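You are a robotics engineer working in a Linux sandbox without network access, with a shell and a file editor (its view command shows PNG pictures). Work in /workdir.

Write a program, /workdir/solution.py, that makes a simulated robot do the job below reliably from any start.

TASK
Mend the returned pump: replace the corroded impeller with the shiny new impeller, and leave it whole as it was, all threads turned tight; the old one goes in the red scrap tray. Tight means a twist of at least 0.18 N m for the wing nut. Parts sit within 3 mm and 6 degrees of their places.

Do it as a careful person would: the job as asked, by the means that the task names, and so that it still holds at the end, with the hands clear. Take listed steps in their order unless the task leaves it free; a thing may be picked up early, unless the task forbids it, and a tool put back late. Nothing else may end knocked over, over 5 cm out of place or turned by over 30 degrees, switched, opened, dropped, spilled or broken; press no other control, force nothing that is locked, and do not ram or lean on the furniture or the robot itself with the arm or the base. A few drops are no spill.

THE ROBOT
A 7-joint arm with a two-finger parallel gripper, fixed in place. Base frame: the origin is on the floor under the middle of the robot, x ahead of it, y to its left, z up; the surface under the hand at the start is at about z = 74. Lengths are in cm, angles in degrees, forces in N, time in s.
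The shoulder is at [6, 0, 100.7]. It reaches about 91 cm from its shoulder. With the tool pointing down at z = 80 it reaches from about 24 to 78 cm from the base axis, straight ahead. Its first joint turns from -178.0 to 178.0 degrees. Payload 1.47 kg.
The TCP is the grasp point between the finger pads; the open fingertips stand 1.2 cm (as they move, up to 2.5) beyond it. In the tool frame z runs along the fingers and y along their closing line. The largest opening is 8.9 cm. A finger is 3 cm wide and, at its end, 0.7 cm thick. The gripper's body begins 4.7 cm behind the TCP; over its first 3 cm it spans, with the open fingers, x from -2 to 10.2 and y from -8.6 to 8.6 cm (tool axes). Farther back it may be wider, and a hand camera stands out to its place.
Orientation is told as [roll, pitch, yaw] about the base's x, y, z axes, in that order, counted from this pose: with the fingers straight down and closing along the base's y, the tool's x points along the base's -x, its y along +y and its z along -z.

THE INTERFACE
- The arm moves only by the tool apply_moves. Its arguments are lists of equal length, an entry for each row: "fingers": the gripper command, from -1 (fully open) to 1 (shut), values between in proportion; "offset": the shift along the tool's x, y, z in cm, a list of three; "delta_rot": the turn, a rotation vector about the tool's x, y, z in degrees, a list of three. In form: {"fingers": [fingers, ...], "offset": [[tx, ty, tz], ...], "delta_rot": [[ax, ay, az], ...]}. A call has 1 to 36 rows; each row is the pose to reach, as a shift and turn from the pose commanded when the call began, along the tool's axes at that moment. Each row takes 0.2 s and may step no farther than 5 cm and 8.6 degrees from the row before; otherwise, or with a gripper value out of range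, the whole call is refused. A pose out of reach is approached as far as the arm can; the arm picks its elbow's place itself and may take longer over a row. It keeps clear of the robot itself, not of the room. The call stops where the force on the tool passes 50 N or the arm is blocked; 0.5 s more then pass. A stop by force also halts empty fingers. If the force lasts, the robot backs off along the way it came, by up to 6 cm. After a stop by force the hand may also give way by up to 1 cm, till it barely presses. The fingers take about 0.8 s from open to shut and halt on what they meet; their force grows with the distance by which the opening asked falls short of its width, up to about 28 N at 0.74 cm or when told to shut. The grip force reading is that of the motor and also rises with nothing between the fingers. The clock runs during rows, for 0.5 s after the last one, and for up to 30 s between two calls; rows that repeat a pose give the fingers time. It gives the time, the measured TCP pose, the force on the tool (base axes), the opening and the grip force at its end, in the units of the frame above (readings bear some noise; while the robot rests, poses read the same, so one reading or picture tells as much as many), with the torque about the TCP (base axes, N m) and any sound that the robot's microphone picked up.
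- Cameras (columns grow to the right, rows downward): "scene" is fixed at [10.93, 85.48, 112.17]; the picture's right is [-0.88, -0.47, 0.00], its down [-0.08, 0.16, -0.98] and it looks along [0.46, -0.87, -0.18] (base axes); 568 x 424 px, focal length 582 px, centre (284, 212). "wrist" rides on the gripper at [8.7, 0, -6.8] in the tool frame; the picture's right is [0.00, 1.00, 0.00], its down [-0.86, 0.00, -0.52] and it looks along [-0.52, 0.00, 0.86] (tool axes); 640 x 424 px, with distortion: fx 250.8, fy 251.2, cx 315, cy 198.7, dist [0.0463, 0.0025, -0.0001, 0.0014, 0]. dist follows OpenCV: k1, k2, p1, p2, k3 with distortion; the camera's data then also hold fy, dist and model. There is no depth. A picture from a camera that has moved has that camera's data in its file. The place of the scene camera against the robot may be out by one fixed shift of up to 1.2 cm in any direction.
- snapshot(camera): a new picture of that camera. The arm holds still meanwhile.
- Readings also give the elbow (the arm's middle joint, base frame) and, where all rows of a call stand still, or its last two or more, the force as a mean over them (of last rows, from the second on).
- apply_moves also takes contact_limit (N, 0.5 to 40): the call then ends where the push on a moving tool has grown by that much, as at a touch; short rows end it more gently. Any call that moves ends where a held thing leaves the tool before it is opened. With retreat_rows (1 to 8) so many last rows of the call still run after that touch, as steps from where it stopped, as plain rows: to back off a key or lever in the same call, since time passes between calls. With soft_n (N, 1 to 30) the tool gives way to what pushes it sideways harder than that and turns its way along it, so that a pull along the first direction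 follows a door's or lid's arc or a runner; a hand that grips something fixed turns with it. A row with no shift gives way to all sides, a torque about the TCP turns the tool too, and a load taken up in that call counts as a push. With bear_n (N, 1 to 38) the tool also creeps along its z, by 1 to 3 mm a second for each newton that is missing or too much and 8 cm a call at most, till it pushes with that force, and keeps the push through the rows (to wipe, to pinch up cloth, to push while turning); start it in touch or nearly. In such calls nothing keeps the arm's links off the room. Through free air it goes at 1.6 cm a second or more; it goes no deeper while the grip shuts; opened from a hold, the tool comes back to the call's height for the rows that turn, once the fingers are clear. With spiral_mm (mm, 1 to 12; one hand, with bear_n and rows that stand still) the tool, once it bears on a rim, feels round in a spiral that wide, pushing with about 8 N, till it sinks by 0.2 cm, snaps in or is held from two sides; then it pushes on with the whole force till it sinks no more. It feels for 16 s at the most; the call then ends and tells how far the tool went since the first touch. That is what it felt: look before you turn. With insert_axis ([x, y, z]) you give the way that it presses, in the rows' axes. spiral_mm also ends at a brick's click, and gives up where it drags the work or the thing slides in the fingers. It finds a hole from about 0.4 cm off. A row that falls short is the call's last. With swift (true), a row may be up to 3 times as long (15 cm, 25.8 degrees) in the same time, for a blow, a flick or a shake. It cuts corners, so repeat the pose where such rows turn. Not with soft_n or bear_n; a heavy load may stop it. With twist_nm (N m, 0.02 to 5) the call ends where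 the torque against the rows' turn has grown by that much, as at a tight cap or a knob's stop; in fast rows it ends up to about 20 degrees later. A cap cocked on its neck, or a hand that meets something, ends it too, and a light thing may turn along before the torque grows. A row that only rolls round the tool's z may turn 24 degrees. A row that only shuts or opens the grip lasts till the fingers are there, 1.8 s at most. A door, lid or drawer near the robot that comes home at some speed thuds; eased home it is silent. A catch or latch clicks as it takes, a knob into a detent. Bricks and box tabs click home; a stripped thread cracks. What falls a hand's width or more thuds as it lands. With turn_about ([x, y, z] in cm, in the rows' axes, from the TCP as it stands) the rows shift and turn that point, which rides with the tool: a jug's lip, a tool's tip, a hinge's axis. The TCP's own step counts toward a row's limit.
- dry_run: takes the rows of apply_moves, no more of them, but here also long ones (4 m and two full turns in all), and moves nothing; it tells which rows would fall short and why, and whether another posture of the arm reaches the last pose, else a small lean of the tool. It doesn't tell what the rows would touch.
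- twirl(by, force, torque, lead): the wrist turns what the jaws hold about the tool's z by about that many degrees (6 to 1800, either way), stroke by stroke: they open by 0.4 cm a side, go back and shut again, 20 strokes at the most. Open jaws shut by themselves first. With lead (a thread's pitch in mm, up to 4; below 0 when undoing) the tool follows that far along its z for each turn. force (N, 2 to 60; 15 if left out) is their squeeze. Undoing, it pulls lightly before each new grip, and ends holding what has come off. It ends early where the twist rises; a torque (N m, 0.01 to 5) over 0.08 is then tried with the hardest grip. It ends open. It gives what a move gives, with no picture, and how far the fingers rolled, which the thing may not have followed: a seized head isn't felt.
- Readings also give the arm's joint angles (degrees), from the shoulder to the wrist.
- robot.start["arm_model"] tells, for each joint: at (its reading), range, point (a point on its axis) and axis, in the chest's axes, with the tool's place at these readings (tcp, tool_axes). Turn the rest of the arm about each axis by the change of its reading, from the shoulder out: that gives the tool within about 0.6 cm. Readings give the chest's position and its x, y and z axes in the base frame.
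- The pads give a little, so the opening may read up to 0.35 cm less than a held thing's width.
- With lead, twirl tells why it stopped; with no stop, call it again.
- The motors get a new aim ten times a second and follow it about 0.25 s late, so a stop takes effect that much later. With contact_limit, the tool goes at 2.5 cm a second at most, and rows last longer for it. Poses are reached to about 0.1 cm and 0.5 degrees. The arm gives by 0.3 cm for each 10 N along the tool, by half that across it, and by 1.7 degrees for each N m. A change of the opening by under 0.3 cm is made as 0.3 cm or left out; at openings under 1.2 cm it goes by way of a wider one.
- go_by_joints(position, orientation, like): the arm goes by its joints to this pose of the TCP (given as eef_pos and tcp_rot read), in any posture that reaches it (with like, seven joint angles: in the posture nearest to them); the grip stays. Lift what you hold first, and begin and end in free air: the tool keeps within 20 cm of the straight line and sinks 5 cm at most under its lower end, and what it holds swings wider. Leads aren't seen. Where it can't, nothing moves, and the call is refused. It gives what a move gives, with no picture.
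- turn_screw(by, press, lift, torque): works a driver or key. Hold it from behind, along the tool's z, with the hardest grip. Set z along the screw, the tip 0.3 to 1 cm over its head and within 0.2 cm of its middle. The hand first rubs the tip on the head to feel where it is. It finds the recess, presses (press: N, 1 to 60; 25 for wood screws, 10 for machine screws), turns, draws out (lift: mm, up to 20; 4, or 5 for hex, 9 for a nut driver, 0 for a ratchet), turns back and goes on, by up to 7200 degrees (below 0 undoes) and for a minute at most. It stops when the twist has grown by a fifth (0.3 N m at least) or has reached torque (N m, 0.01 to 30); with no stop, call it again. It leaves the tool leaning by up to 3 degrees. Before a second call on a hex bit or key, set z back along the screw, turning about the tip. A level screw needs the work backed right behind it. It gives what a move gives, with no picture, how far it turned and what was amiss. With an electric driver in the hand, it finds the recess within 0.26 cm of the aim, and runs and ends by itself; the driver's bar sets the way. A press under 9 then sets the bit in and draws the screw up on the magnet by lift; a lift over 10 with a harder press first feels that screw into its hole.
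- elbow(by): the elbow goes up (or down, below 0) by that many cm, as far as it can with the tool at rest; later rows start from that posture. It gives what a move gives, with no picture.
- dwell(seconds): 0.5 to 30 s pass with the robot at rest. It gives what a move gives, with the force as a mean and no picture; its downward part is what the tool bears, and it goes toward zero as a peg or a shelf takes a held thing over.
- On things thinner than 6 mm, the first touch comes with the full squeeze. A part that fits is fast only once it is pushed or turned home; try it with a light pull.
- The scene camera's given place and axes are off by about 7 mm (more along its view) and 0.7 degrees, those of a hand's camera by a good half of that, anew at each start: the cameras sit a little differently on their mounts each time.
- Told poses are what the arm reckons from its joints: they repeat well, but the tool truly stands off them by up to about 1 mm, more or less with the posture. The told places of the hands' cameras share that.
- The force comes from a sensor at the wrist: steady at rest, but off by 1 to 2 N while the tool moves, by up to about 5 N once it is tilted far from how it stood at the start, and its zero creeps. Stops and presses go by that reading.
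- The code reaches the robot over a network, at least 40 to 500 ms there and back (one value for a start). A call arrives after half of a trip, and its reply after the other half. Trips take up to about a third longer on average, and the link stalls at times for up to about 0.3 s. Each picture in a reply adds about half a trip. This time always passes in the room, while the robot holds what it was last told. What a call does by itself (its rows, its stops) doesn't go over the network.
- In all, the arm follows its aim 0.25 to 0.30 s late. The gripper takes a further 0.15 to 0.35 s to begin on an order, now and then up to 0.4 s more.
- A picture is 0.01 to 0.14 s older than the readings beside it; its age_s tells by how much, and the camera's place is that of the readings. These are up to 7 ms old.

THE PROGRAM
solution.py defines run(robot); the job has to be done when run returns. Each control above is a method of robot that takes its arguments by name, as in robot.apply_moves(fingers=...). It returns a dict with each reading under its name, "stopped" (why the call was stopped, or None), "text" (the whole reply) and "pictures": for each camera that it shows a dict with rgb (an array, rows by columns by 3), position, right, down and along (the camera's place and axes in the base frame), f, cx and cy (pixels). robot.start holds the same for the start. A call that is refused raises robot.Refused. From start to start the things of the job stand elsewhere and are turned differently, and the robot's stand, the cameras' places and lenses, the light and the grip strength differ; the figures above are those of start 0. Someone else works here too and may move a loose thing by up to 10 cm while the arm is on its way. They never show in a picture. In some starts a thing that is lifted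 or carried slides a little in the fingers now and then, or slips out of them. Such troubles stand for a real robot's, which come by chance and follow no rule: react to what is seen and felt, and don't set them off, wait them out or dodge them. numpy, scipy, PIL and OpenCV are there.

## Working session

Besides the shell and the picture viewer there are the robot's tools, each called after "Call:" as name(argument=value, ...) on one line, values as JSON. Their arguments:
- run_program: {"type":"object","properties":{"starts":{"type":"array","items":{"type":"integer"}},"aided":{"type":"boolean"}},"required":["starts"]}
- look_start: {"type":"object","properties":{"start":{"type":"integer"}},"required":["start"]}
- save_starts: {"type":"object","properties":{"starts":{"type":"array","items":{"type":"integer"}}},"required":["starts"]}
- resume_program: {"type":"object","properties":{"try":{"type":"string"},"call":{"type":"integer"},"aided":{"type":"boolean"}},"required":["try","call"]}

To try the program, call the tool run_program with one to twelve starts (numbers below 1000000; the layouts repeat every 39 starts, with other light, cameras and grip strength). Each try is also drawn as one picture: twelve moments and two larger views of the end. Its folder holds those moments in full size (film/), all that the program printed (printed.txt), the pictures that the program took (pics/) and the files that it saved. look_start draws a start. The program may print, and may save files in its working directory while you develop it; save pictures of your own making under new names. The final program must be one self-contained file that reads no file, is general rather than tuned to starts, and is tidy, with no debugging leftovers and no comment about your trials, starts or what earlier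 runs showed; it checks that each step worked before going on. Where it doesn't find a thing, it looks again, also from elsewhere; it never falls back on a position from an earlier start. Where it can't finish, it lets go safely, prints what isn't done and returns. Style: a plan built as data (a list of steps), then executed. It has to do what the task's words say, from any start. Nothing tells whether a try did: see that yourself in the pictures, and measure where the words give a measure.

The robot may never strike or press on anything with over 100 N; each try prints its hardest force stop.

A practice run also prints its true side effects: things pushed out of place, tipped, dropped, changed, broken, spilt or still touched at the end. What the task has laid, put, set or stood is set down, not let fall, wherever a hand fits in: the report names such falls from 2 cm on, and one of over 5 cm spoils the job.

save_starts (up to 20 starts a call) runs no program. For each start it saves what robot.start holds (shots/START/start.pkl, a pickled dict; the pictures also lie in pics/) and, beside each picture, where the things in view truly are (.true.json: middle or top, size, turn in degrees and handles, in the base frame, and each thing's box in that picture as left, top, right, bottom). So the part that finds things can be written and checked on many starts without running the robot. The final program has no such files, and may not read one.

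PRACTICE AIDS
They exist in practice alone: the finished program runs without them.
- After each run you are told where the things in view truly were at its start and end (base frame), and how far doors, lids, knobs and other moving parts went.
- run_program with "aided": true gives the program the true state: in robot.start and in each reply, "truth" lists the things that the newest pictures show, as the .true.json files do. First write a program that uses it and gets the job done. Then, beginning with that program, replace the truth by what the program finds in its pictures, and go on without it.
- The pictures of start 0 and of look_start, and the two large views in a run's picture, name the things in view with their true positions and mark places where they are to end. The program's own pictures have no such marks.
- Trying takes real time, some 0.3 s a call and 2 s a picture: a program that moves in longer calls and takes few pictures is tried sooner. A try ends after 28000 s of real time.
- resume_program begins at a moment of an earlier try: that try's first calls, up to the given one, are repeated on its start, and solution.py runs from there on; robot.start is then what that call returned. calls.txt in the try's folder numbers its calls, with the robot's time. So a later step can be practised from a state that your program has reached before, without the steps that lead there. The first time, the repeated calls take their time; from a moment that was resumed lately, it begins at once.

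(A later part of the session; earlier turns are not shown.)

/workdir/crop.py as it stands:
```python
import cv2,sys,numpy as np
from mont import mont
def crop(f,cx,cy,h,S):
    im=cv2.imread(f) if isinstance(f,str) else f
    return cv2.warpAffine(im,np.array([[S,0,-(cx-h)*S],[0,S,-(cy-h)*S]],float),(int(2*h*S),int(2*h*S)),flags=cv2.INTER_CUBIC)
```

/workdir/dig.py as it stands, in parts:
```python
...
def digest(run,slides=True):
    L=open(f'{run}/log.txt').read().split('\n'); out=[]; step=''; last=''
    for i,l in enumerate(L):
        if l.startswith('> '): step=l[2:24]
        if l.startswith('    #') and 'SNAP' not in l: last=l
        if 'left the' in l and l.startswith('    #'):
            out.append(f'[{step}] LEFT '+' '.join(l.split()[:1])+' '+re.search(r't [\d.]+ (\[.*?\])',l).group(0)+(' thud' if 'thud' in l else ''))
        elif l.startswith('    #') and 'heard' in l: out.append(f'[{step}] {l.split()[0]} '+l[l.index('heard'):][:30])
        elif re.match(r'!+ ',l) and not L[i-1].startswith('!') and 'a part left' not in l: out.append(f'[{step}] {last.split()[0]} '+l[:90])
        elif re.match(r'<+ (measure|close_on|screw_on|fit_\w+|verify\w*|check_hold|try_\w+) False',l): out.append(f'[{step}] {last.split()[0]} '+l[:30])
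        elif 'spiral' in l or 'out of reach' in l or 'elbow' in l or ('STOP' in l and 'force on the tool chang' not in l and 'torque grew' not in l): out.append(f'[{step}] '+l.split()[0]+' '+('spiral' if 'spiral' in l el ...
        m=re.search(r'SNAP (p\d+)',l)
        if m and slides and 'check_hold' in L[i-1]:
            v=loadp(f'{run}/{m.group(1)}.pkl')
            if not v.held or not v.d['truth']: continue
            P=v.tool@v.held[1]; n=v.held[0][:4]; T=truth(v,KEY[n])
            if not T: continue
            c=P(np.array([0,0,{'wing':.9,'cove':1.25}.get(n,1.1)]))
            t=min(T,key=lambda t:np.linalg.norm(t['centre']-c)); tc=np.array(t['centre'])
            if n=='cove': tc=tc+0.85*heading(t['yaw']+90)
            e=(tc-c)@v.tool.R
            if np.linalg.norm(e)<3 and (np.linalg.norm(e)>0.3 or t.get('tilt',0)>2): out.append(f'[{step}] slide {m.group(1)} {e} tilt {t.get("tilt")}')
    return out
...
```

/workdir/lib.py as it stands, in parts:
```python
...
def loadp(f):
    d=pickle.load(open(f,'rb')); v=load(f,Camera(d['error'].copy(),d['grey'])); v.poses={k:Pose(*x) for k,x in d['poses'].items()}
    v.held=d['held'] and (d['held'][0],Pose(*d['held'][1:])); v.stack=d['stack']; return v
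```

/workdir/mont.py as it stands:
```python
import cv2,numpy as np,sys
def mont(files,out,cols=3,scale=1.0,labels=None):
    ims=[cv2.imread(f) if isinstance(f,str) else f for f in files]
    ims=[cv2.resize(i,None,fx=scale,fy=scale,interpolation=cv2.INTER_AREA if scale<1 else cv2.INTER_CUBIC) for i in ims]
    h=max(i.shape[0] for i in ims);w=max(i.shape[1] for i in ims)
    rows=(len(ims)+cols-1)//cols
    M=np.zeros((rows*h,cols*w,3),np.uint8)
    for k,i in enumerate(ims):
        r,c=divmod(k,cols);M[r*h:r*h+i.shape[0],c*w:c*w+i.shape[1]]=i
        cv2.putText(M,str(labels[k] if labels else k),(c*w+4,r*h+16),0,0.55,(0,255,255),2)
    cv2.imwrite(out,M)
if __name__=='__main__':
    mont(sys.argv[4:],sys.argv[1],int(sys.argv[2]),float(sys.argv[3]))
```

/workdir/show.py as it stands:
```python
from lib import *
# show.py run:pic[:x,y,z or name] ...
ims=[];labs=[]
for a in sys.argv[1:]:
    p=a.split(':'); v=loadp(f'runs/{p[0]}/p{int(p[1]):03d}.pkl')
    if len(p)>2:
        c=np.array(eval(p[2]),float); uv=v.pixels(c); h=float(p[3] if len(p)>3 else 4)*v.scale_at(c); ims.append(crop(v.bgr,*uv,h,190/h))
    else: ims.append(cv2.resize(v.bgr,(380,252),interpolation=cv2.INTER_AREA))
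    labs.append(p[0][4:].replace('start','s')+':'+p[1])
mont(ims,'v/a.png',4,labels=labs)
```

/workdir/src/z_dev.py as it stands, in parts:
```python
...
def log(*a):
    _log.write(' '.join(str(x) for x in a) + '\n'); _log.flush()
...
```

```bash
cd /workdir; export OMP_NUM_THREADS=1; python3 - <<'E'
import re
s=open('dig.py').read()
s=s.replace(" or 'elbow' in l or ('STOP'"," or ('STOP'")
open('dig.py','w').write(s)
E
python3 dig.py 015 12; python3 show.py 015_start9:9 015_start9:10 "015_start9:11:[55.3,-10.6,75.5]:6" "015_start9:12:[55.3,-10.6,75.5]:6" 015_start1:15 015_start1:16 "015_start1:17:[54.9,9,75.5]:6" "015_start1:18:[54.9,9,75.5]:6"
```

```text
015_start0 The pump is mended.
     [carry wing nut 2 . .] #180 elbow
     [carry wing nut 3 . .] #262 elbow
     [carry cover . .] #272 elbow
     [carry cover . .] #280 elbow
     [carry cover . .] #384 elbow
     [carry cover . .] #387 elbow
     [carry cover . .] slide p034 [ 0.11 -0.    0.43] tilt 0
     [carry cover . .] #400 spiral
     [carry wing nut 3 . .] #571 elbow
     [carry wing nut 3 . .] #574 elbow
     [carry wing nut 3 . .] #587 spiral
     [withdraw] #653 elbow
015_start1 Stopped at 'take off wing nut 2': the wing nut 2 could not b
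     [carry wing nut 1 . .] LEFT #91 t 157.7 [49.47, 26.87, 89.4] thud
     [carry wing nut 1 . .] #95 elbow
     [carry wing nut 1 . .] #98 elbow
     [carry wing nut 2 . .] LEFT #179 t 303.1 [51.71, 4.59, 89.46] thud
     [carry wing nut 2 . .] #192 <<< close_on False P(54.91,8.5
     [carry wing nut 2 . .] #203 <<< close_on False P(54.81,8.5
     [carry wing nut 2 . .] #214 <<< close_on False P(54.70,8.4
     [carry wing nut 2 . .] #225 <<< close_on False P(54.70,8.4
     [carry wing nut 2 . .] #236 <<< close_on False P(54.59,8.4
     [carry wing nut 2 . .] #236 !! pick_up Failure('the wing nut 2 could not be picked up')
015_start2 The pump is mended.
     [carry wing nut 2 . .] #169 elbow
     [carry wing nut 3 . .] #251 elbow
     [carry wing nut 3 . .] slide p016 [-0.07 -0.02  0.31] tilt 0
     [carry corroded impelle] slide p022 [-0.23  0.02  0.48] tilt 5
     [carry corroded impelle] slide p024 [-0.32 -0.    0.55] tilt 5
     [carry wing nut 1 . .] #373 <<< measure False P(59.26,-1.8
     [carry wing nut 1 . .] #393 elbow
     [carry wing nut 2 . .] #465 elbow
     [carry wing nut 2 . .] #478 spiral
015_start3 Stopped at 'screw on wing nut 1': the hand met something on 
     [carry wing nut 2 . .] #180 elbow
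     [carry wing nut 3 . .] #262 elbow
     [carry cover . .] #272 elbow
     [carry cover . .] #395 spiral
     [carry wing nut 1 . .] #408 <<< measure False P(55.28,-12.
     [carry wing nut 1 . .] #420 !! pick_up Failure('the hand met something on its way down')
015_start4 The pump is mended.
     [carry wing nut 3 . .] #254 elbow
     [carry cover . .] #264 elbow
     [carry new impeller . .] #342 elbow
     [carry new impeller . .] #348 elbow
     [carry new impeller . .] #354 elbow
     [carry new impeller . .] #371 elbow
     [carry cover . .] #377 elbow
     [carry cover . .] #392 spiral
     [carry wing nut 3 . .] #565 elbow
     [withdraw] #643 elbow
015_start5 The pump is mended.
     [carry wing nut 1 . .] #92 elbow
     [carry wing nut 3 . .] #248 elbow
     [carry cover . .] #258 elbow
     [carry cover . .] #266 elbow
     [inspect_shaft] #276 elbow
     [carry cover . .] #394 elbow
     [carry cover . .] #397 elbow
     [carry wing nut 1 . .] #422 elbow
     [carry wing nut 1 . .] #432 elbow
     [carry wing nut 2 . .] #502 elbow
     [carry wing nut 2 . .] #505 elbow
     [carry wing nut 2 . .] #518 spiral
015_start6 The pump is mended.
     [carry wing nut 2 . .] #180 elbow
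     [carry cover . .] #278 elbow
     [carry cover . .] #381 elbow
     [carry cover . .] #384 elbow
     [carry wing nut 1 . .] #414 <<< close_on False P(60.04,-12
     [carry wing nut 1 . .] #431 elbow
     [carry wing nut 1 . .] #435 spiral
     [carry wing nut 1 . .] #443 << screw_on False P(59.93,-12.
     [carry wing nut 3 . .] #608 elbow
     [carry wing nut 3 . .] #611 elbow
     [withdraw] #689 elbow
015_start7 Stopped at 'put the corroded impeller in the scrap tray': th
     [carry wing nut 1 . .] #92 elbow
     [carry wing nut 2 . .] #167 elbow
     [carry wing nut 3 . .] #249 elbow
     [carry wing nut 3 . .] LEFT #250 t 411.8 [47.59, 0.53, 86.58] thud
     [carry wing nut 3 . .] #255 elbow
     [carry wing nut 3 . .] #258 elbow
     [carry wing nut 3 . .] #268 elbow
     [carry cover . .] #278 elbow
     [carry cover . .] #286 elbow
     [inspect_shaft] #296 elbow
     [carry corroded impelle] #324 !!! set_down Failure('the hand met something on its way down')
015_start8 The pump is mended.
     [carry wing nut 1 . .] LEFT #101 t 174.1 [46.0, -24.34, 78.96]
     [carry wing nut 2 . .] #189 elbow
     [carry wing nut 3 . .] #264 elbow
     [carry cover . .] #274 elbow
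     [carry cover . .] #282 elbow
     [carry cover . .] #386 elbow
     [carry cover . .] #389 elbow
     [carry wing nut 2 . .] #492 elbow
     [carry wing nut 2 . .] #495 elbow
     [carry wing nut 3 . .] #574 elbow
     [withdraw] #654 elbow
015_start9 Stopped at 'take off wing nut 1': the wing nut 1 could not b
     [find_pump] #16 elbow
     [find_pump] #19 elbow
     [find_pump] #23 elbow
     [carry wing nut 1 . .] #30 elbow
     [carry wing nut 1 . .] LEFT #102 t 163.3 [55.26, -11.46, 89.5] thud
     [carry wing nut 1 . .] #113 <<< close_on False P(55.82,-10
     [carry wing nut 1 . .] #124 <<< close_on False P(55.83,-10
     [carry wing nut 1 . .] #135 <<< close_on False P(55.78,-10
     [carry wing nut 1 . .] #146 <<< close_on False P(55.96,-10
     [carry wing nut 1 . .] #157 <<< close_on False P(56.01,-10
     [carry wing nut 1 . .] #157 !! pick_up Failure('the wing nut 1 could not be picked up')
015_start10 The pump is mended.
     [carry wing nut 1 . .] #92 elbow
     [carry wing nut 3 . .] #255 elbow
     [carry cover . .] #265 elbow
     [carry cover . .] #367 spiral
     [carry wing nut 2 . .] #458 elbow
     [carry wing nut 2 . .] #461 elbow
     [carry wing nut 2 . .] #474 spiral
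     [carry wing nut 3 . .] #541 elbow
     [carry wing nut 3 . .] #544 elbow
     [carry wing nut 3 . .] #557 spiral
     [withdraw] #623 elbow
015_start11 The pump is mended.
     [find_pump] #18 elbow
     [find_pump] #22 elbow
     [carry wing nut 3 . .] #263 elbow
     [carry cover . .] #273 elbow
     [carry corroded impelle] slide p023 [0.   0.05 0.63] tilt 0
     [carry new impeller . .] #335 elbow
     [carry cover . .] #364 elbow
     [carry cover . .] #374 elbow
     [carry cover . .] slide p033 [-0.01 -0.07  0.71] tilt 0
     [carry cover . .] #378 spiral
     [carry wing nut 1 . .] #403 spiral
     [carry wing nut 2 . .] #470 elbow
```

View /workdir/v/a.png

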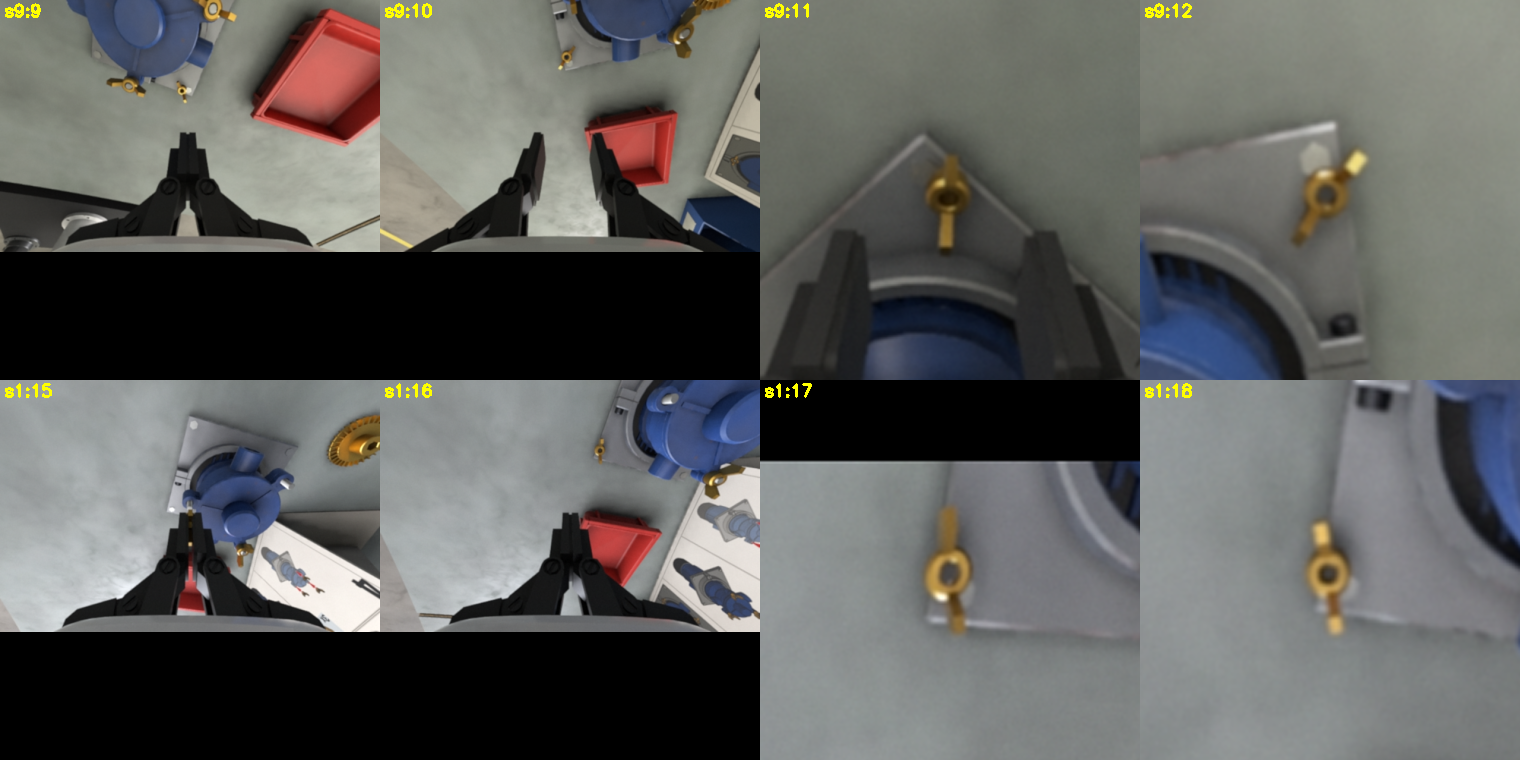

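```bash
cd /workdir; export OMP_NUM_THREADS=1; grep -n "" runs/015_start3/log.txt | tail -32 | cut -c1-260; grep -m1 "< *calibrate\|<<< calibrate" runs/015_start3/log.txt; python3 - <<'E'
from lib import *
for f in sorted(glob.glob('runs/015_start3/p*.pkl'))[-1:]:
    v=loadp(f); print(f, v.d['pump'][0], v.d['truth'])
E
ls runs/015_start3 | tail -8; ls runs/015_start3/film
```

```text
587:>>> locate wing nut 1
588:    #405 apply 8  t 797.0 [54.41, -16.42, 89.41] [0.2, 0.2, -102.7] F [-0.2, -0.5, 0.9] T 0.0 gap 3.8 0.0 J [-16, 12, -2, 114, 0, 53, -96]  
589:    #406 SNAP p035 ('shiny ', [67.0, 0.0, 81.8], -149.0, 0) ('impell', [67.5, -0.7, 82.8], 30.0, 0) ('wing n', [50.6, 5.5, 74.9], 101.0, 0) ('wing n', [55.2, -12.5, 74.9], -11.0, 0) ('wing n', [54.6, 12.0, 74.9], 105.0, 0) ('corrod', [68.2, -24.2, 75.5], -
590:<<< locate . P(55.28,-12.44,73.94 y-15.0 t0.0)
591:>>> easiest [P(55.28,-12.44,77.44 y-15.0 t0.0),P(55.28,-12.44,77.60 y-15.0 t8.0),P(55.28,-12.44,77.60 y-15.0 t8.0),P(55.28,-12.44,77.76 y-15.0 t16.0)] wing nut 1
592:<<< easiest P(55.28,-12.44,77.44 y165.0 t0.0) P(55.28,-12.44,73.94 y-15.0 t0.0)
593:    #407 apply 13  t 800.9 [55.33, -12.4, 89.42] [0.1, 0.2, 164.9] F [-0.3, -0.7, 0.9] T -0.01 gap 3.8 0.0 J [-5, 11, -9, 115, 2, 53, 0]  
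594:    #408 apply 17 {'contact_limit': 5} t 805.1 [55.3, -12.47, 81.43] [0.0, 0.1, 165.0] F [-0.2, -0.5, 1.1] T 0.0 gap 3.8 0.0 J [-6, 19, -8, 118, 4, 41, -2]  
595:    #409 SNAP p036 ('shiny ', [67.0, 0.0, 81.8], -149.0, 0) ('impell', [67.5, -0.7, 82.8], 30.0, 0) ('wing n', [50.6, 5.5, 74.9], 101.0, 0) ('wing n', [64.8, -10.8, 74.9], -14.0, 0) ('wing n', [54.6, 12.0, 74.9], 105.0, 0) ('scrap', None, -87.0, None) ('re
596:>>> measure . wing nut 1
597:<<<< refine [P(56.65,-11.81,73.94 y-105.0 t0.0),0.00]
598:<<< measure False P(55.28,-12.44,73.94 y-15.0 t0.0)
599:    #410 apply 3  t 806.9 [55.27, -12.41, 89.42] [0.1, 0.1, 165.0] F [-0.3, -0.4, 0.9] T -0.01 gap 3.8 0.1 J [-5, 11, -9, 115, 2, 53, 0]  
600:    #411 apply 1  t 807.9 [55.3, -12.42, 89.39] [0.1, 0.1, 165.0] F [-0.3, -0.5, 0.9] T 0.0 gap 3.8 0.1 J [-5, 11, -8, 114, 2, 53, 0]  
601:>>> locate wing nut 1
602:    #412 apply 12  t 811.1 [56.21, -8.49, 89.39] [-0.1, 0.1, 77.3] F [-0.2, -0.6, 1.0] T -0.01 gap 3.8 0.0 J [5, 12, -15, 114, 4, 53, 90]  
603:    #413 SNAP p037 ('shiny ', [67.0, 0.0, 81.8], -149.0, 0) ('impell', [67.5, -0.7, 82.8], 30.0, 0) ('wing n', [50.6, 5.5, 74.9], 101.0, 0) ('wing n', [64.8, -10.8, 74.9], -14.0, 0) ('wing n', [54.6, 12.0, 74.9], 105.0, 0) ('corrod', [68.2, -24.2, 75.5], -
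604:    #414 apply 5  t 813.4 [65.4, -7.91, 93.01] [0.0, 0.0, 80.5] F [-0.2, -0.6, 0.9] T -0.02 gap 3.8 0.1 J [3, 27, -13, 87, 6, 66, 87]  
605:    #415 SNAP p038 ('shiny ', [67.0, 0.0, 81.8], -149.0, 0) ('impell', [67.5, -0.7, 82.8], 30.0, 0) ('wing n', [50.6, 5.5, 74.9], 101.0, 0) ('wing n', [64.8, -10.8, 74.9], -14.0, 0) ('wing n', [54.6, 12.0, 74.9], 105.0, 0) ('corrod', [68.2, -24.2, 75.5], -
606:<<< locate . P(64.92,-10.78,73.94 y-15.0 t0.0)
607:>>> easiest [P(64.92,-10.78,77.44 y-15.0 t0.0),P(64.92,-10.78,77.60 y-15.0 t8.0),P(64.92,-10.78,77.60 y-15.0 t8.0),P(64.92,-10.78,77.76 y-15.0 t16.0)] wing nut 1
608:<<< easiest P(64.92,-10.78,77.44 y165.0 t0.0) P(64.92,-10.78,73.94 y-15.0 t0.0)
609:    #416 apply 12  t 817.1 [64.98, -10.79, 89.4] [0.2, 0.1, 165.0] F [-0.3, -0.5, 1.0] T 0.0 gap 3.8 0.0 J [-9, 28, -1, 90, 0, 61, 4]  
610:    #417 apply 17 {'contact_limit': 5} t 821.2 [65.02, -10.78, 81.45] [0.2, 0.1, 164.9] F [-0.2, -0.6, 0.8] T -0.02 gap 3.8 0.1 J [-9, 34, -1, 94, 0, 50, 4]  
611:    #418 SNAP p039 ('shiny ', [67.0, 0.0, 81.8], -149.0, 0) ('impell', [67.5, -0.7, 82.8], 30.0, 0) ('wing n', [50.6, 5.5, 74.9], 101.0, 0) ('wing n', [64.8, -10.8, 74.9], -14.0, 0) ('wing n', [54.6, 12.0, 74.9], 105.0, 0) ('corrod', [68.2, -24.2, 75.5], -
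612:>>> measure . wing nut 1
613:<<<< refine [P(64.92,-10.72,73.94 y-13.9 t0.0),0.99]
614:<<< measure True P(64.92,-10.72,73.94 y-13.9 t0.0)
615:    #419 apply 5 {'contact_limit': 5} t 823.5 [64.97, -10.74, 79.95] [0.2, 0.1, 165.9] F [-0.2, -0.6, 0.9] T 0.0 gap 3.8 0.2 J [-9, 35, 0, 95, 0, 48, 3]  
616:    #420 apply 6 {'contact_limit': 5} t 825.5 [65.04, -10.74, 78.03] [0.0, 0.1, 165.9] F [-0.2, -0.7, 1.2] T -0.01 gap 3.8 0.0 J [-9, 37, 0, 95, 0, 46, 3] STOP row 6: the force on the tool changed by as much a 
617:!! pick_up Failure('the hand met something on its way down')
618:! carry Failure('the hand met something on its way down')
<<< calibrate [P(67.12,0.03,74.00 y59.9 t0.0),[P(69.78,4.61,82.20 y90.0 t0.0),P(61.82,0.03,82.20 y89.9 t0.0),P(69.77,-4.57,82.20 y89.9 t0.0)],0.96]
runs/015_start3/p039.pkl [67.12  0.03 73.94] [{'name': 'shiny new impeller', 'centre': [67.0, 0.0, 81.8], 'size': [5.9, 5.9, 2.2], 'yaw': -149.0, 'tilt': 0, 'foot_top_z': [80.7, 82.9]}, {'name': 'impeller cover', 'centre': [67.5, -0.7, 82.8], 'size': [10.8, 10.5, 2.5], 'yaw': 30.0, 'tilt': 0, 'foot_top_z': [81.6, 84.1]}, {'name': 'wing nut', 'centre': [50.6, 5.5, 74.9], 'size': [3.2, 1.4, 1.8], 'yaw': 101.0, 'tilt': 0, 'foot_top_z': [74.0, 75.8]}, {'name': 'wing nut', 'centre': [64.8, -10.8, 74.9], 'size': [3.2, 1.4, 1.8], 'yaw': -14.0, 'tilt': 0, 'foot_top_z': [74.0, 75.8]}, {'name': 'wing nut', 'centre': [54.6, 12.0, 74.9], 'size': [3.2, 1.4, 1.8], 'yaw': 105.0, 'tilt': 0, 'foot_top_z': [74.0, 75.8]}, {'name': 'corroded impeller', 'centre': [68.2, -24.2, 75.5], 'size': [5.9, 5.9, 2.2], 'yaw': -110.0, 'tilt': 0, 'foot_top_z': [74.4, 76.6]}, {'name': 'scrap', 'top': [68.0, -24.0, 74.4], 'size': [14.2, 11.2], 'yaw': -87.0}, {'name': 'red scrap tray', 'centre': [68.0, -24.0, 76.0], 'size': [15.0, 12.0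, 4.0], 'yaw': -87.0, 'tilt': 0, 'foot_top_z': [74.0, 78.0]}, {'name': 'leaflet', 'centre': [89.7, -19.1, 87.3], 'size': [42.0, 19.3, 26.5], 'yaw': -94.0, 'tilt': 0, 'foot_top_z': [74.0, 100.5]}]
p035.pkl
p036.pkl
p037.pkl
p038.pkl
p039.pkl
pics
printed.txt
solution.py
00_0s.png
01_41s.png
02_64s.png
03_98s.png
04_141s.png
05_201s.png
06_251s.png
07_352s.png
08_488s.png
09_644s.png
10_715s.png
11_826s.png
```

```bash
cd /workdir; python3 - <<'E'
import cv2,numpy as np
a=cv2.imread('runs/015_start3/film/11_826s.png'); print(a.shape)
b=cv2.imread('start0/pics/000_scene.png'); print(b.shape)
cv2.imwrite('v/a.png',a)
E
ls runs/ | tail -30; ls runs/015_start3/ | grep -v pkl
```

```text
(400, 640, 3)
(424, 568, 3)
011_start0
011_start1
011_start10
011_start11
011_start2
011_start3
011_start4
011_start5
011_start6
011_start7
011_start8
011_start9
012_start0
012_start1
012_start4
012_start9
013_start9
014_start9
015_start0
015_start1
015_start10
015_start11
015_start2
015_start3
015_start4
015_start5
015_start6
015_start7
015_start8
015_start9
calls.txt
film
film.png
log.txt
pics
printed.txt
solution.py
```

View /workdir/v/a.png

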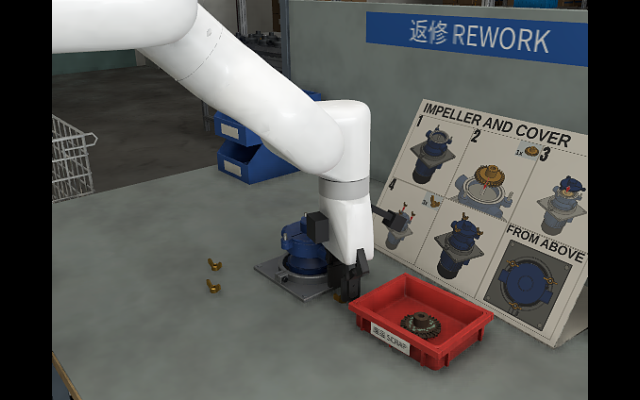

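```bash
cd /workdir; python3 - <<'E'
import cv2,numpy as np,glob
from mont import mont
ims=[]
for f in ['015_start3/film/10_715s.png']+[glob.glob(f'runs/015_start{s}/film/{k:02d}_*')[0][5:] for s,k in ((3,9),(3,4),(0,5),(2,6),(4,3))]:
    a=cv2.imread('runs/'+f); ims.append(cv2.resize(a[20:360,150:520],None,fx=1.35,fy=1.35,interpolation=cv2.INTER_CUBIC))
mont(ims,'v/a.png',3)
E
```

```text
(no output)
```

View /workdir/v/a.png

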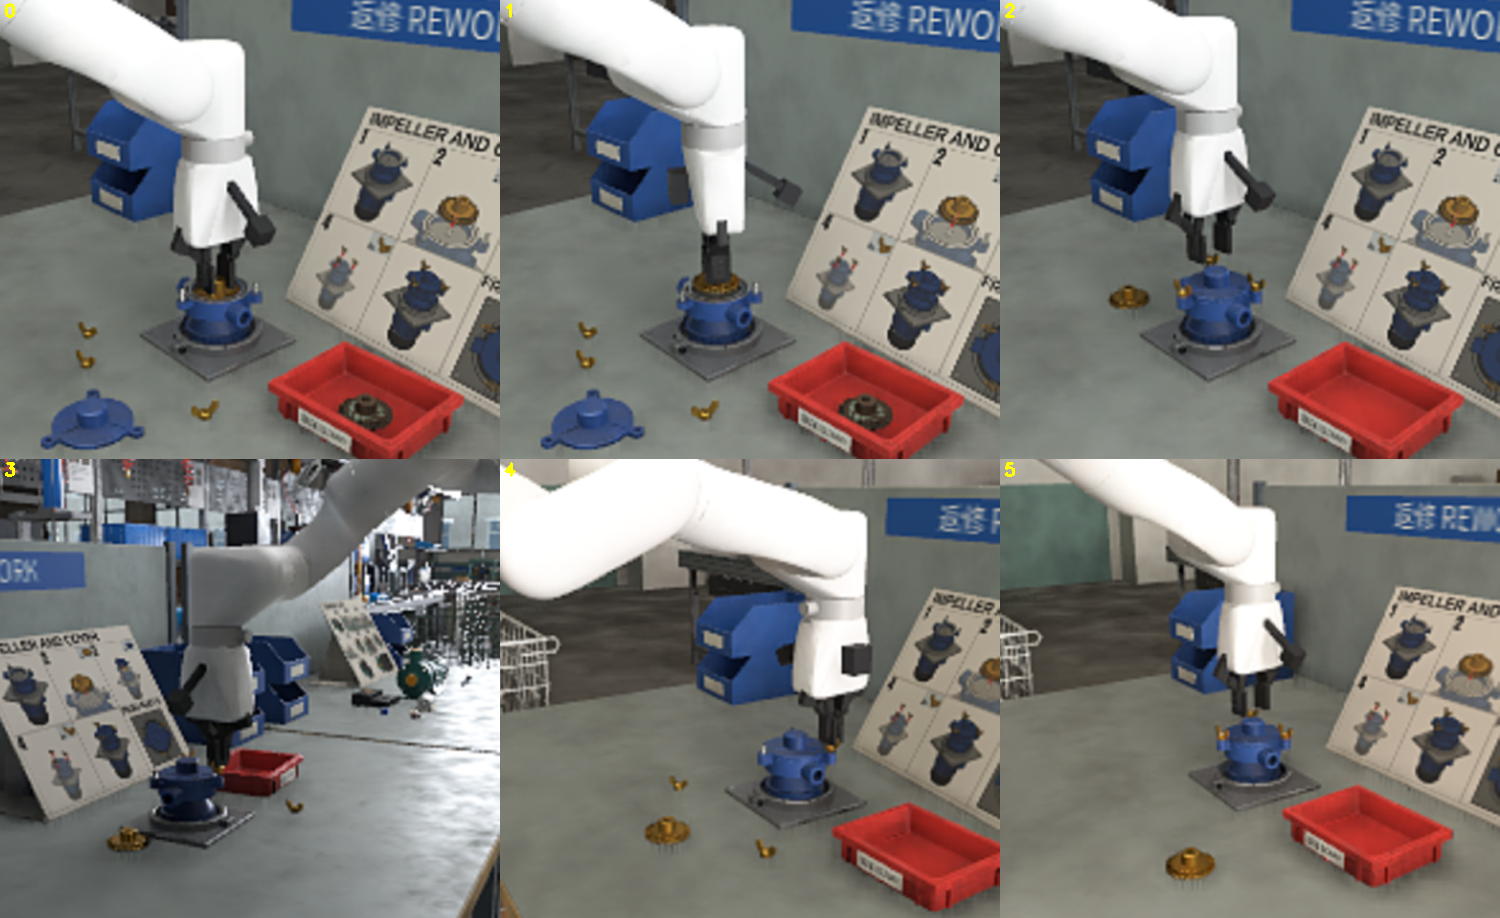

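```bash
cd /workdir; python3 - <<'E'
import re,glob
for s in (0,2,4,5,6,8,10,11):
    L=open(f'runs/015_start{s}/log.txt').read().split('\n'); out=[]; n=0
    for l in L:
        if l.startswith('>>> tighten'): n=0; out.append('|')
        if 'twist_nm' in l:
            n+=1
            if 'STOP' in l or "0.12" not in l.split(' t ')[0]: out.append(f"{n}:T{re.search(r' T (\S+)',l).group(1)},j{re.search(r'(-?\d+)\]  ?',l[l.index(' J '):]).group(1)}{'' if 'STOP' in l else '!'}")
    print(s,*out)
E
awk '/^>> screw_on/{c++} c==2' runs/015_start2/log.txt | sed -n '1,32p;58,72p' | cut -c1-215
```

```text
0 | 10:T-0.1,j52 11:T-0.02,j69 | 10:T-0.09,j40 11:T0.09,j60 | 10:T-0.09,j34 11:T0.05,j54
2 | 10:T-0.1,j77 11:T0.09,j88 | 10:T-0.09,j63 11:T0.14,j83 | 10:T-0.18,j60 11:T0.12,j84
4 | 10:T-0.13,j63 11:T0.16,j81 | 10:T-0.17,j58 11:T0.05,j86 | 10:T-0.11,j42 11:T-0.01,j61
5 | 10:T-0.16,j66 11:T0.13,j83 | 10:T-0.17,j59 11:T0.0,j84 | 10:T-0.22,j45 11:T0.08,j72
6 | 10:T-0.17,j58 11:T0.14,j77 | 10:T-0.15,j48 11:T0.1,j71 | 10:T-0.13,j46 11:T-0.1,j68
8 | 10:T-0.11,j66 11:T0.14,j82 | 10:T-0.04,j60 11:T-0.19,j75 | 10:T-0.16,j50 11:T0.12,j72
10 | 10:T-0.05,j80 11:T-0.15,j93 | 10:T-0.12,j50 11:T-0.06,j73 | 10:T-0.17,j44 11:T0.14,j68
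11 | 10:T-0.13,j48 11:T0.12,j66 | 10:T-0.11,j43 11:T0.02,j63 | 10:T-0.13,j33 11:T-0.04,j55
>> screw_on wing nut 2
    #473 apply 4  t 851.6 [59.29, 22.11, 89.54] [0.0, -0.1, -67.4] F [-0.4, -1.1, -0.3] T 0.02 gap 0.32 26.0 J [3, 25, 22, 96, -11, 59, -82]  
    #474 apply 6  t 853.6 [66.72, 9.99, 89.5] [0.0, 0.0, -57.0] F [-0.7, -0.8, 0.0] T 0.02 gap 0.32 25.5 J [-6, 33, 20, 84, -12, 64, -106]  
    #475 apply 6 {'contact_limit': 5} t 855.5 [66.71, 10.01, 87.52] [0.0, 0.0, -57.0] F [-0.2, -0.8, 0.0] T 0.02 gap 0.32 25.3 J [-6, 34, 20, 86, -12, 61, -105]  
>>> check_hold wing nut 2
    #476 SNAP p047 ('shiny ', [72.0, 10.0, 81.8], 28.0, 0) ('impell', [71.1, 10.0, 82.9], -90.0, 0) ('wing n', [52.4, 18.6, 74.9], 109.0, 0) ('wing n', [74.7, 14.6, 83.1], 105.0, 0) ('wing n', [66.8, 9.8, 84.9], -57
    #477 apply 27 {'contact_limit': 2} t 860.1 [66.73, 10.05, 86.6] [0.0, 0.1, -57.0] F [-0.4, -0.7, 0.7] T 0.02 gap 0.32 25.1 J [-6, 35, 20, 86, -13, 60, -105] STOP row 19: the force on the tool changed by as much 
    #478 apply 5 {'bear_n': 5, 'spiral_mm': 3} t 868.4 [66.66, 10.15, 86.3] [0.0, 0.0, -56.9] F [0.2, -0.7, 0.5] T 0.02 gap 0.32 25.7 J [-6, 35, 20, 87, -13, 59, -105] STOP row 5: it sank and bears again, or is held
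    #479 apply 2  t 869.5 [66.66, 10.15, 86.3] [0.0, 0.0, -56.9] F [-1.1, -1.1, 2.4] T 0.03 gap 0.32 25.5 J [-6, 35, 20, 87, -13, 59, -105]  
    #480 apply 10  t 872.1 [66.73, 9.95, 86.23] [-0.3, 0.1, 98.1] F [2.7, -2.9, 0.1] T 0.05 gap 0.35 25.2 J [21, 34, -16, 87, 10, 58, 84]  
    #481 apply 1  t 873.6 [66.61, 10.15, 86.24] [0.1, -0.2, 98.6] F [-0.9, -1.3, 0.5] T 0.02 gap 3.81 0.0 J [21, 34, -15, 87, 10, 59, 84]  
    #482 apply 8  t 875.9 [66.64, 10.14, 86.23] [0.2, -0.3, -81.0] F [-0.7, -1.1, 0.2] T 0.02 gap 3.81 0.0 J [-3, 34, 16, 87, -11, 59, -82]  
    #483 apply 1  t 876.7 [66.73, 10.08, 86.24] [0.1, -0.3, -81.3] F [-0.4, -1.1, -0.1] T 0.02 gap 3.81 0.0 J [-3, 34, 16, 87, -11, 59, -82]  
    #484 apply 1  t 878.2 [66.72, 10.08, 86.23] [0.1, -0.3, -81.3] F [-0.8, -1.3, 0.1] T 0.04 gap 0.32 25.3 J [-3, 34, 16, 87, -11, 59, -82]  
    #485 apply 9  t 880.6 [66.71, 10.06, 86.16] [-0.1, -0.3, 98.3] F [-0.4, -0.9, -0.1] T 0.03 gap 0.35 25.2 J [21, 34, -15, 87, 10, 59, 84]  
>>> comes_off
    #486 apply 6  t 882.5 [66.71, 10.06, 86.17] [0.0, -0.4, 98.4] F [3.7, -0.4, -9.0] T 0.0 gap 0.32 26.1 J [21, 34, -15, 87, 10, 59, 84]  
    #487 apply 1  t 883.4 [66.71, 10.06, 86.16] [-0.1, -0.4, 98.4] F [-1.0, -1.1, 0.0] T 0.0 gap 0.32 25.5 J [21, 34, -15, 87, 10, 59, 84]  
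<<< comes_off False
>>> tighten wing nut 2
    #488 apply 1  t 885.0 [66.71, 10.06, 86.17] [-0.1, -0.4, 98.4] F [-0.3, -1.1, 0.0] T 0.02 gap 3.81 0.2 J [21, 34, -15, 87, 10, 59, 84]  
    #489 apply 8  t 887.3 [66.66, 10.08, 86.17] [0.1, -0.2, -81.2] F [-0.1, -0.7, 0.2] T 0.03 gap 3.81 0.0 J [-3, 34, 17, 87, -11, 59, -82]  
    #490 apply 1  t 888.1 [66.68, 10.05, 86.16] [0.1, -0.2, -81.5] F [-0.2, -0.7, 0.4] T 0.03 gap 3.81 0.3 J [-3, 34, 17, 87, -11, 59, -82]  
    #491 apply 1  t 889.8 [66.71, 10.05, 86.16] [0.1, -0.2, -81.5] F [1.1, -0.6, 0.5] T 0.03 gap 0.32 25.4 J [-3, 34, 17, 87, -11, 59, -82]  
    #492 apply 8 {'twist_nm': 0.12} t 892.0 [66.72, 10.07, 86.1] [0.0, -0.3, 98.6] F [-0.2, -1.0, -0.1] T 0.02 gap 0.35 25.8 J [20, 34, -14, 87, 10, 59, 84]  
    #493 apply 1  t 893.5 [66.72, 10.07, 86.1] [0.0, -0.3, 98.7] F [-0.3, -1.1, 0.0] T 0.02 gap 3.81 0.0 J [20, 34, -14, 87, 10, 59, 84]  
    #494 apply 8  t 895.9 [66.68, 10.07, 86.13] [0.0, -0.1, -81.2] F [-1.0, -0.5, -0.1] T 0.02 gap 3.81 0.0 J [-2, 34, 15, 87, -10, 59, -83]  
    #495 apply 1  t 896.8 [66.7, 10.02, 86.08] [0.0, -0.1, -81.3] F [-0.2, -1.0, 0.1] T 0.02 gap 3.81 0.0 J [-2, 34, 15, 87, -10, 58, -83]  
    #496 apply 1  t 898.2 [66.73, 10.02, 86.12] [0.1, -0.1, -81.3] F [0.6, -1.1, 0.8] T 0.02 gap 0.32 25.1 J [-2, 34, 15, 87, -10, 58, -83]  
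    #497 apply 9 {'twist_nm': 0.12} t 901.1 [66.71, 10.1, 86.06] [-0.1, -0.2, 98.6] F [-0.2, -1.1, -0.1] T 0.03 gap 0.35 25.8 J [22, 34, -16, 87, 11, 58, 84]  
    #498 apply 1  t 902.6 [66.71, 10.1, 86.06] [-0.1, -0.2, 98.6] F [-0.3, -1.1, 0.0] T 0.02 gap 3.81 0.1 J [22, 34, -16, 87, 11, 58, 84]  
    #499 apply 8  t 904.8 [66.7, 10.05, 86.08] [0.1, -0.2, -81.3] F [-0.5, -1.2, -0.5] T 0.01 gap 3.81 0.1 J [-3, 34, 16, 87, -11, 59, -82]  
    #525 apply 1  t 950.3 [66.74, 10.06, 85.8] [0.0, -0.2, -81.4] F [-0.2, -1.0, 0.5] T 0.02 gap 3.81 0.1 J [-4, 35, 17, 87, -12, 58, -82]  
    #526 apply 1  t 951.7 [66.72, 10.05, 85.8] [0.0, -0.2, -81.4] F [-1.2, -1.2, 0.7] T 0.02 gap 0.32 25.7 J [-4, 35, 17, 87, -12, 59, -82]  
    #527 apply 9 {'twist_nm': 0.12} t 954.6 [66.72, 10.07, 85.75] [0.0, -0.3, 98.7] F [0.0, -1.1, 0.0] T 0.05 gap 0.32 25.3 J [22, 35, -16, 87, 11, 58, 83]  
    #528 apply 1  t 956.0 [66.72, 10.07, 85.75] [0.0, -0.3, 98.6] F [-0.5, -1.1, 0.1] T 0.02 gap 3.81 0.0 J [22, 35, -16, 87, 11, 58, 84]  
    #529 apply 8  t 958.3 [66.73, 10.12, 85.81] [0.2, 0.0, -81.2] F [-0.5, -1.1, 0.0] T 0.01 gap 3.81 0.0 J [-3, 35, 16, 87, -11, 58, -82]  
    #530 apply 1  t 959.1 [66.74, 10.11, 85.73] [0.2, 0.0, -81.5] F [-0.5, -1.1, 0.3] T 0.01 gap 3.81 0.1 J [-3, 35, 16, 87, -10, 58, -82]  
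    #531 apply 1  t 960.6 [66.72, 10.08, 85.81] [0.2, 0.0, -81.5] F [-1.6, -1.1, 2.7] T 0.0 gap 0.32 25.3 J [-3, 35, 16, 87, -10, 58, -82]  
    #532 apply 9 {'twist_nm': 0.12} t 963.0 [66.73, 10.04, 85.75] [-0.3, -0.1, 98.4] F [-0.7, -1.2, 0.2] T 0.0 gap 0.32 24.9 J [21, 34, -15, 88, 10, 58, 84]  
    #533 apply 1  t 964.5 [66.73, 10.03, 85.75] [-0.3, -0.2, 98.4] F [-0.7, -1.3, 0.1] T 0.02 gap 3.81 0.1 J [21, 34, -15, 88, 10, 58, 84]  
    #534 apply 8  t 966.8 [66.78, 10.01, 85.78] [0.1, -0.1, -81.1] F [-0.6, -1.3, 0.3] T 0.02 gap 3.81 0.1 J [-3, 35, 17, 87, -11, 58, -82]  
    #535 apply 1  t 967.6 [66.76, 10.06, 85.64] [0.1, -0.1, -81.3] F [-0.4, -1.1, 0.2] T 0.02 gap 3.81 0.0 J [-3, 35, 17, 87, -11, 58, -82]  
    #536 apply 1  t 969.1 [66.72, 10.05, 85.76] [0.0, -0.1, -81.3] F [-2.5, -1.5, 2.8] T 0.02 gap 0.32 25.3 J [-3, 35, 17, 87, -11, 58, -82]  
    #537 apply 9 {'twist_nm': 0.12} t 971.6 [66.7, 10.07, 85.71] [-0.1, -0.2, 121.0] F [0.0, -0.6, 0.1] T -0.09 gap 0.35 24.9 J [17, 34, -11, 87, 7, 58, 63] STOP row 9: the torque grew by the amount asked; the c 
    #538 apply 33 {'twist_nm': 0.45} t 976.9 [66.71, 10.08, 85.71] [-0.1, -0.1, 100.2] F [-0.3, -1.2, 0.0] T 0.14 gap 0.35 25.7 J [20, 35, -14, 87, 9, 58, 83] STOP row 10: the torque grew by the amount asked; the  
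    #539 apply 1  t 978.4 [66.7, 10.08, 85.71] [-0.1, -0.1, 100.2] F [-0.3, -0.9, 0.0] T 0.02 gap 3.81 0.1 J [20, 35, -14, 87, 9, 58, 83]  
```

```bash
cd /workdir; for s in 0 4 9; do grep -B1 " elbow " runs/015_start$s/log.txt | grep -v "^--" | sed -E 's/ F \[.*J / J /' | cut -c1-200 | head -8; done; grep -h "^<<< calibrate" runs/015_start*/log.txt | cut -c1-200 | awk 'NR%2==0'; grep -h "^<* probe" runs/015_start*/log.txt | awk '{printf "%s ", $3}'
```

```text
    #179 apply 6  t 302.5 [54.52, 6.95, 89.51] [0.1, 0.0, -79.5] J [-17, 9, 26, 119, -5, 52, -88]  
    #180 elbow 0 {'by': 15} t 303.4 [54.54, 6.92, 89.5] [0.1, 0.0, -79.6] J [-17, 9, 26, 119, -5, 52, -88]  ['out of reach, approached as far as the arm can: row 1']
    #261 apply 8  t 442.6 [50.45, -10.66, 89.51] [0.0, 0.0, -98.0] J [-39, 2, 26, 126, -1, 51, -94]  
    #262 elbow 0 {'by': 15} t 443.5 [50.49, -10.63, 89.5] [0.1, 0.0, -98.0] J [-39, 3, 26, 126, -1, 51, -94]  ['out of reach, approached as far as the arm can: row 1']
    #271 apply 7  t 460.0 [66.97, -5.1, 89.45] [0.1, 0.0, -94.6] J [-25, 33, 27, 86, -16, 64, -80]  
    #272 elbow 0 {'by': 15} t 461.1 [66.98, -5.11, 89.53] [0.1, 0.0, -94.5] J [-16, 31, 15, 86, -8, 62, -84]  ['out of reach, approached as far as the arm can: row 1']
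    #279 apply 11  t 474.6 [49.0, 17.94, 89.56] [0.1, 0.0, -64.3] J [-6, 4, 30, 124, -3, 51, -90]  
    #280 elbow 0 {'by': 15} t 475.6 [48.99, 17.93, 89.54] [0.1, 0.0, -64.3] J [-6, 4, 30, 124, -3, 51, -90]  ['out of reach, approached as far as the arm can: row 1']
    #253 apply 9  t 430.7 [45.59, 10.53, 89.45] [-0.2, 0.0, -74.8] J [-29, -7, 43, 135, 7, 50, -95]  
    #254 elbow 0 {'by': 15} t 431.6 [45.62, 10.52, 89.45] [-0.2, 0.0, -74.8] J [-29, -7, 43, 135, 6, 50, -95]  ['out of reach, approached as far as the arm can: row 1']
    #263 apply 7  t 447.9 [62.16, 5.02, 89.41] [-0.1, -0.2, -85.4] J [-26, 26, 36, 100, -18, 59, -77]  
    #264 elbow 0 {'by': 15} t 449.0 [62.13, 5.02, 89.42] [-0.1, -0.2, -85.3] J [-17, 23, 25, 100, -12, 58, -81]  ['out of reach, approached as far as the arm can: row 1']
    #341 apply 6  t 610.4 [62.11, 5.09, 89.47] [0.1, 0.0, -85.4] J [-19, 24, 28, 100, -13, 58, -80]  
    #342 elbow 0 {'by': 15} t 611.3 [62.11, 5.08, 89.47] [0.1, 0.0, -85.5] J [-19, 24, 28, 100, -13, 58, -80]  ['out of reach, approached as far as the arm can: row 1']
    #347 apply 4  t 620.7 [62.72, -2.49, 89.41] [0.1, 0.0, -85.5] J [-24, 24, 26, 99, -12, 58, -88]  
    #348 elbow 0 {'by': 15} t 621.6 [62.71, -2.44, 89.41] [0.1, 0.0, -85.5] J [-24, 24, 26, 99, -12, 58, -88]  ['out of reach, approached as far as the arm can: row 1']
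    #15 apply 13  t 27.0 [62.29, -0.8, 90.01] [0.0, 0.0, 85.4] J [21, 23, -25, 100, 11, 59, 86]  
    #16 elbow 0 {'by': 15} t 27.9 [62.28, -0.8, 90.01] [0.0, 0.0, 85.5] J [21, 23, -25, 100, 11, 59, 86]  ['out of reach, approached as far as the arm can: row 1']
    #18 apply 4  t 29.4 [53.31, -0.11, 89.98] [-0.1, 0.0, 85.5] J [26, 5, -26, 122, 3, 52, 91]  
    #19 elbow 0 {'by': 15} t 30.3 [53.35, -0.12, 89.98] [0.0, 0.0, 85.5] J [26, 5, -26, 122, 3, 52, 91]  ['out of reach, approached as far as the arm can: row 1']
    #22 apply 5  t 34.4 [62.19, -5.0, 89.45] [0.1, 0.0, 85.5] J [17, 23, -26, 100, 12, 58, 81]  
    #23 elbow 0 {'by': 15} t 35.2 [62.17, -4.98, 89.49] [0.0, 0.0, 85.5] J [17, 23, -26, 100, 12, 58, 81]  ['out of reach, approached as far as the arm can: row 1']
    #29 apply 3  t 46.5 [64.83, -0.42, 89.5] [-0.1, -0.1, 89.6] J [20, 28, -25, 93, 13, 61, 81]  
    #30 elbow 0 {'by': 15} t 47.4 [64.81, -0.42, 89.47] [-0.1, -0.1, 89.5] J [20, 28, -25, 93, 13, 60, 81]  ['out of reach, approached as far as the arm can: row 1']
<<< calibrate [P(67.03,-5.12,74.00 y59.9 t0.0),[P(69.68,-0.53,82.20 y89.9 t0.0),P(61.73,-5.11,82.20 y89.9 t0.0),P(69.67,-9.71,82.20 y89.9 t0.0)],0.91]
<<< calibrate [P(61.94,14.89,73.93 y59.7 t0.0),[P(64.61,19.47,82.13 y89.5 t0.0),P(56.64,14.92,82.13 y89.6 t0.0),P(64.57,10.29,82.13 y89.9 t0.0)],0.88]
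<<< calibrate [P(67.13,5.05,74.00 y59.9 t0.0),[P(69.79,9.64,82.20 y90.0 t0.0),P(61.83,5.06,82.20 y89.6 t0.0),P(69.78,0.46,82.20 y89.9 t0.0)],0.88]
<<< calibrate [P(61.86,-0.03,74.00 y59.9 t0.0),[P(64.53,4.55,82.20 y89.8 t0.0),P(56.56,-0.02,82.20 y89.7 t0.0),P(64.50,-4.63,82.20 y89.9 t0.0)],0.91]
<<< calibrate [P(71.91,10.11,74.04 y59.8 t0.0),[P(74.57,14.69,82.24 y89.7 t0.0),P(66.61,10.13,82.24 y89.9 t0.0),P(74.54,5.51,82.24 y90.1 t0.0)],0.88]
<<< calibrate [P(67.12,0.03,73.94 y59.9 t0.0),[P(69.78,4.61,82.14 y90.0 t0.0),P(61.82,0.03,82.14 y89.9 t0.0),P(69.77,-4.57,82.14 y89.9 t0.0)],0.96]
<<< calibrate [P(62.10,5.06,73.95 y59.9 t0.0),[P(64.76,9.65,82.15 y89.8 t0.0),P(56.80,5.07,82.15 y89.7 t0.0),P(64.74,0.47,82.15 y89.9 t0.0)],0.92]
<<< calibrate [P(62.03,9.83,74.07 y59.8 t0.0),[P(64.70,14.41,82.27 y89.6 t0.0),P(56.73,9.86,82.27 y89.8 t0.0),P(64.66,5.23,82.27 y89.9 t0.0)],0.90]
<<< calibrate [P(71.97,-0.13,73.95 y59.9 t0.0),[P(74.63,4.46,82.15 y89.8 t0.0),P(66.67,-0.12,82.15 y89.8 t0.0),P(74.61,-4.72,82.15 y89.7 t0.0)],0.90]
<<< calibrate [P(62.12,10.00,73.97 y59.9 t0.0),[P(64.78,14.59,82.17 y90.0 t0.0),P(56.82,10.01,82.17 y89.8 t0.0),P(64.76,5.41,82.17 y89.9 t0.0)],0.93]
<<< calibrate [P(57.97,-36.81,73.97 y14.8 t0.0),[P(63.10,-35.45,82.17 y44.9 t0.0),P(54.23,-33.05,82.17 y44.7 t0.0),P(56.59,-41.93,82.17 y44.9 t0.0)],0.85]
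<<< calibrate [P(62.15,-4.98,73.99 y59.9 t0.0),[P(64.81,-0.39,82.19 y89.7 t0.0),P(56.85,-4.96,82.19 y89.5 t0.0),P(64.79,-9.57,82.19 y89.9 t0.0)],0.89]
84.10 82.89 82.90 82.90 84.11 84.03 84.10 82.91 82.89 84.09 84.10 82.88 82.87 84.10 84.14 82.95 82.92 84.13 84.04 82.86 82.82 82.82 84.05 84.05 82.87 82.88 82.88 84.08 84.17 82.95 82.95 82.93 82.96 84.15 84.05 82.85 82.85 82.84 84.04 84.07 82.84 84.07 82.84 82.86 82.84 84.06 84.09 
```

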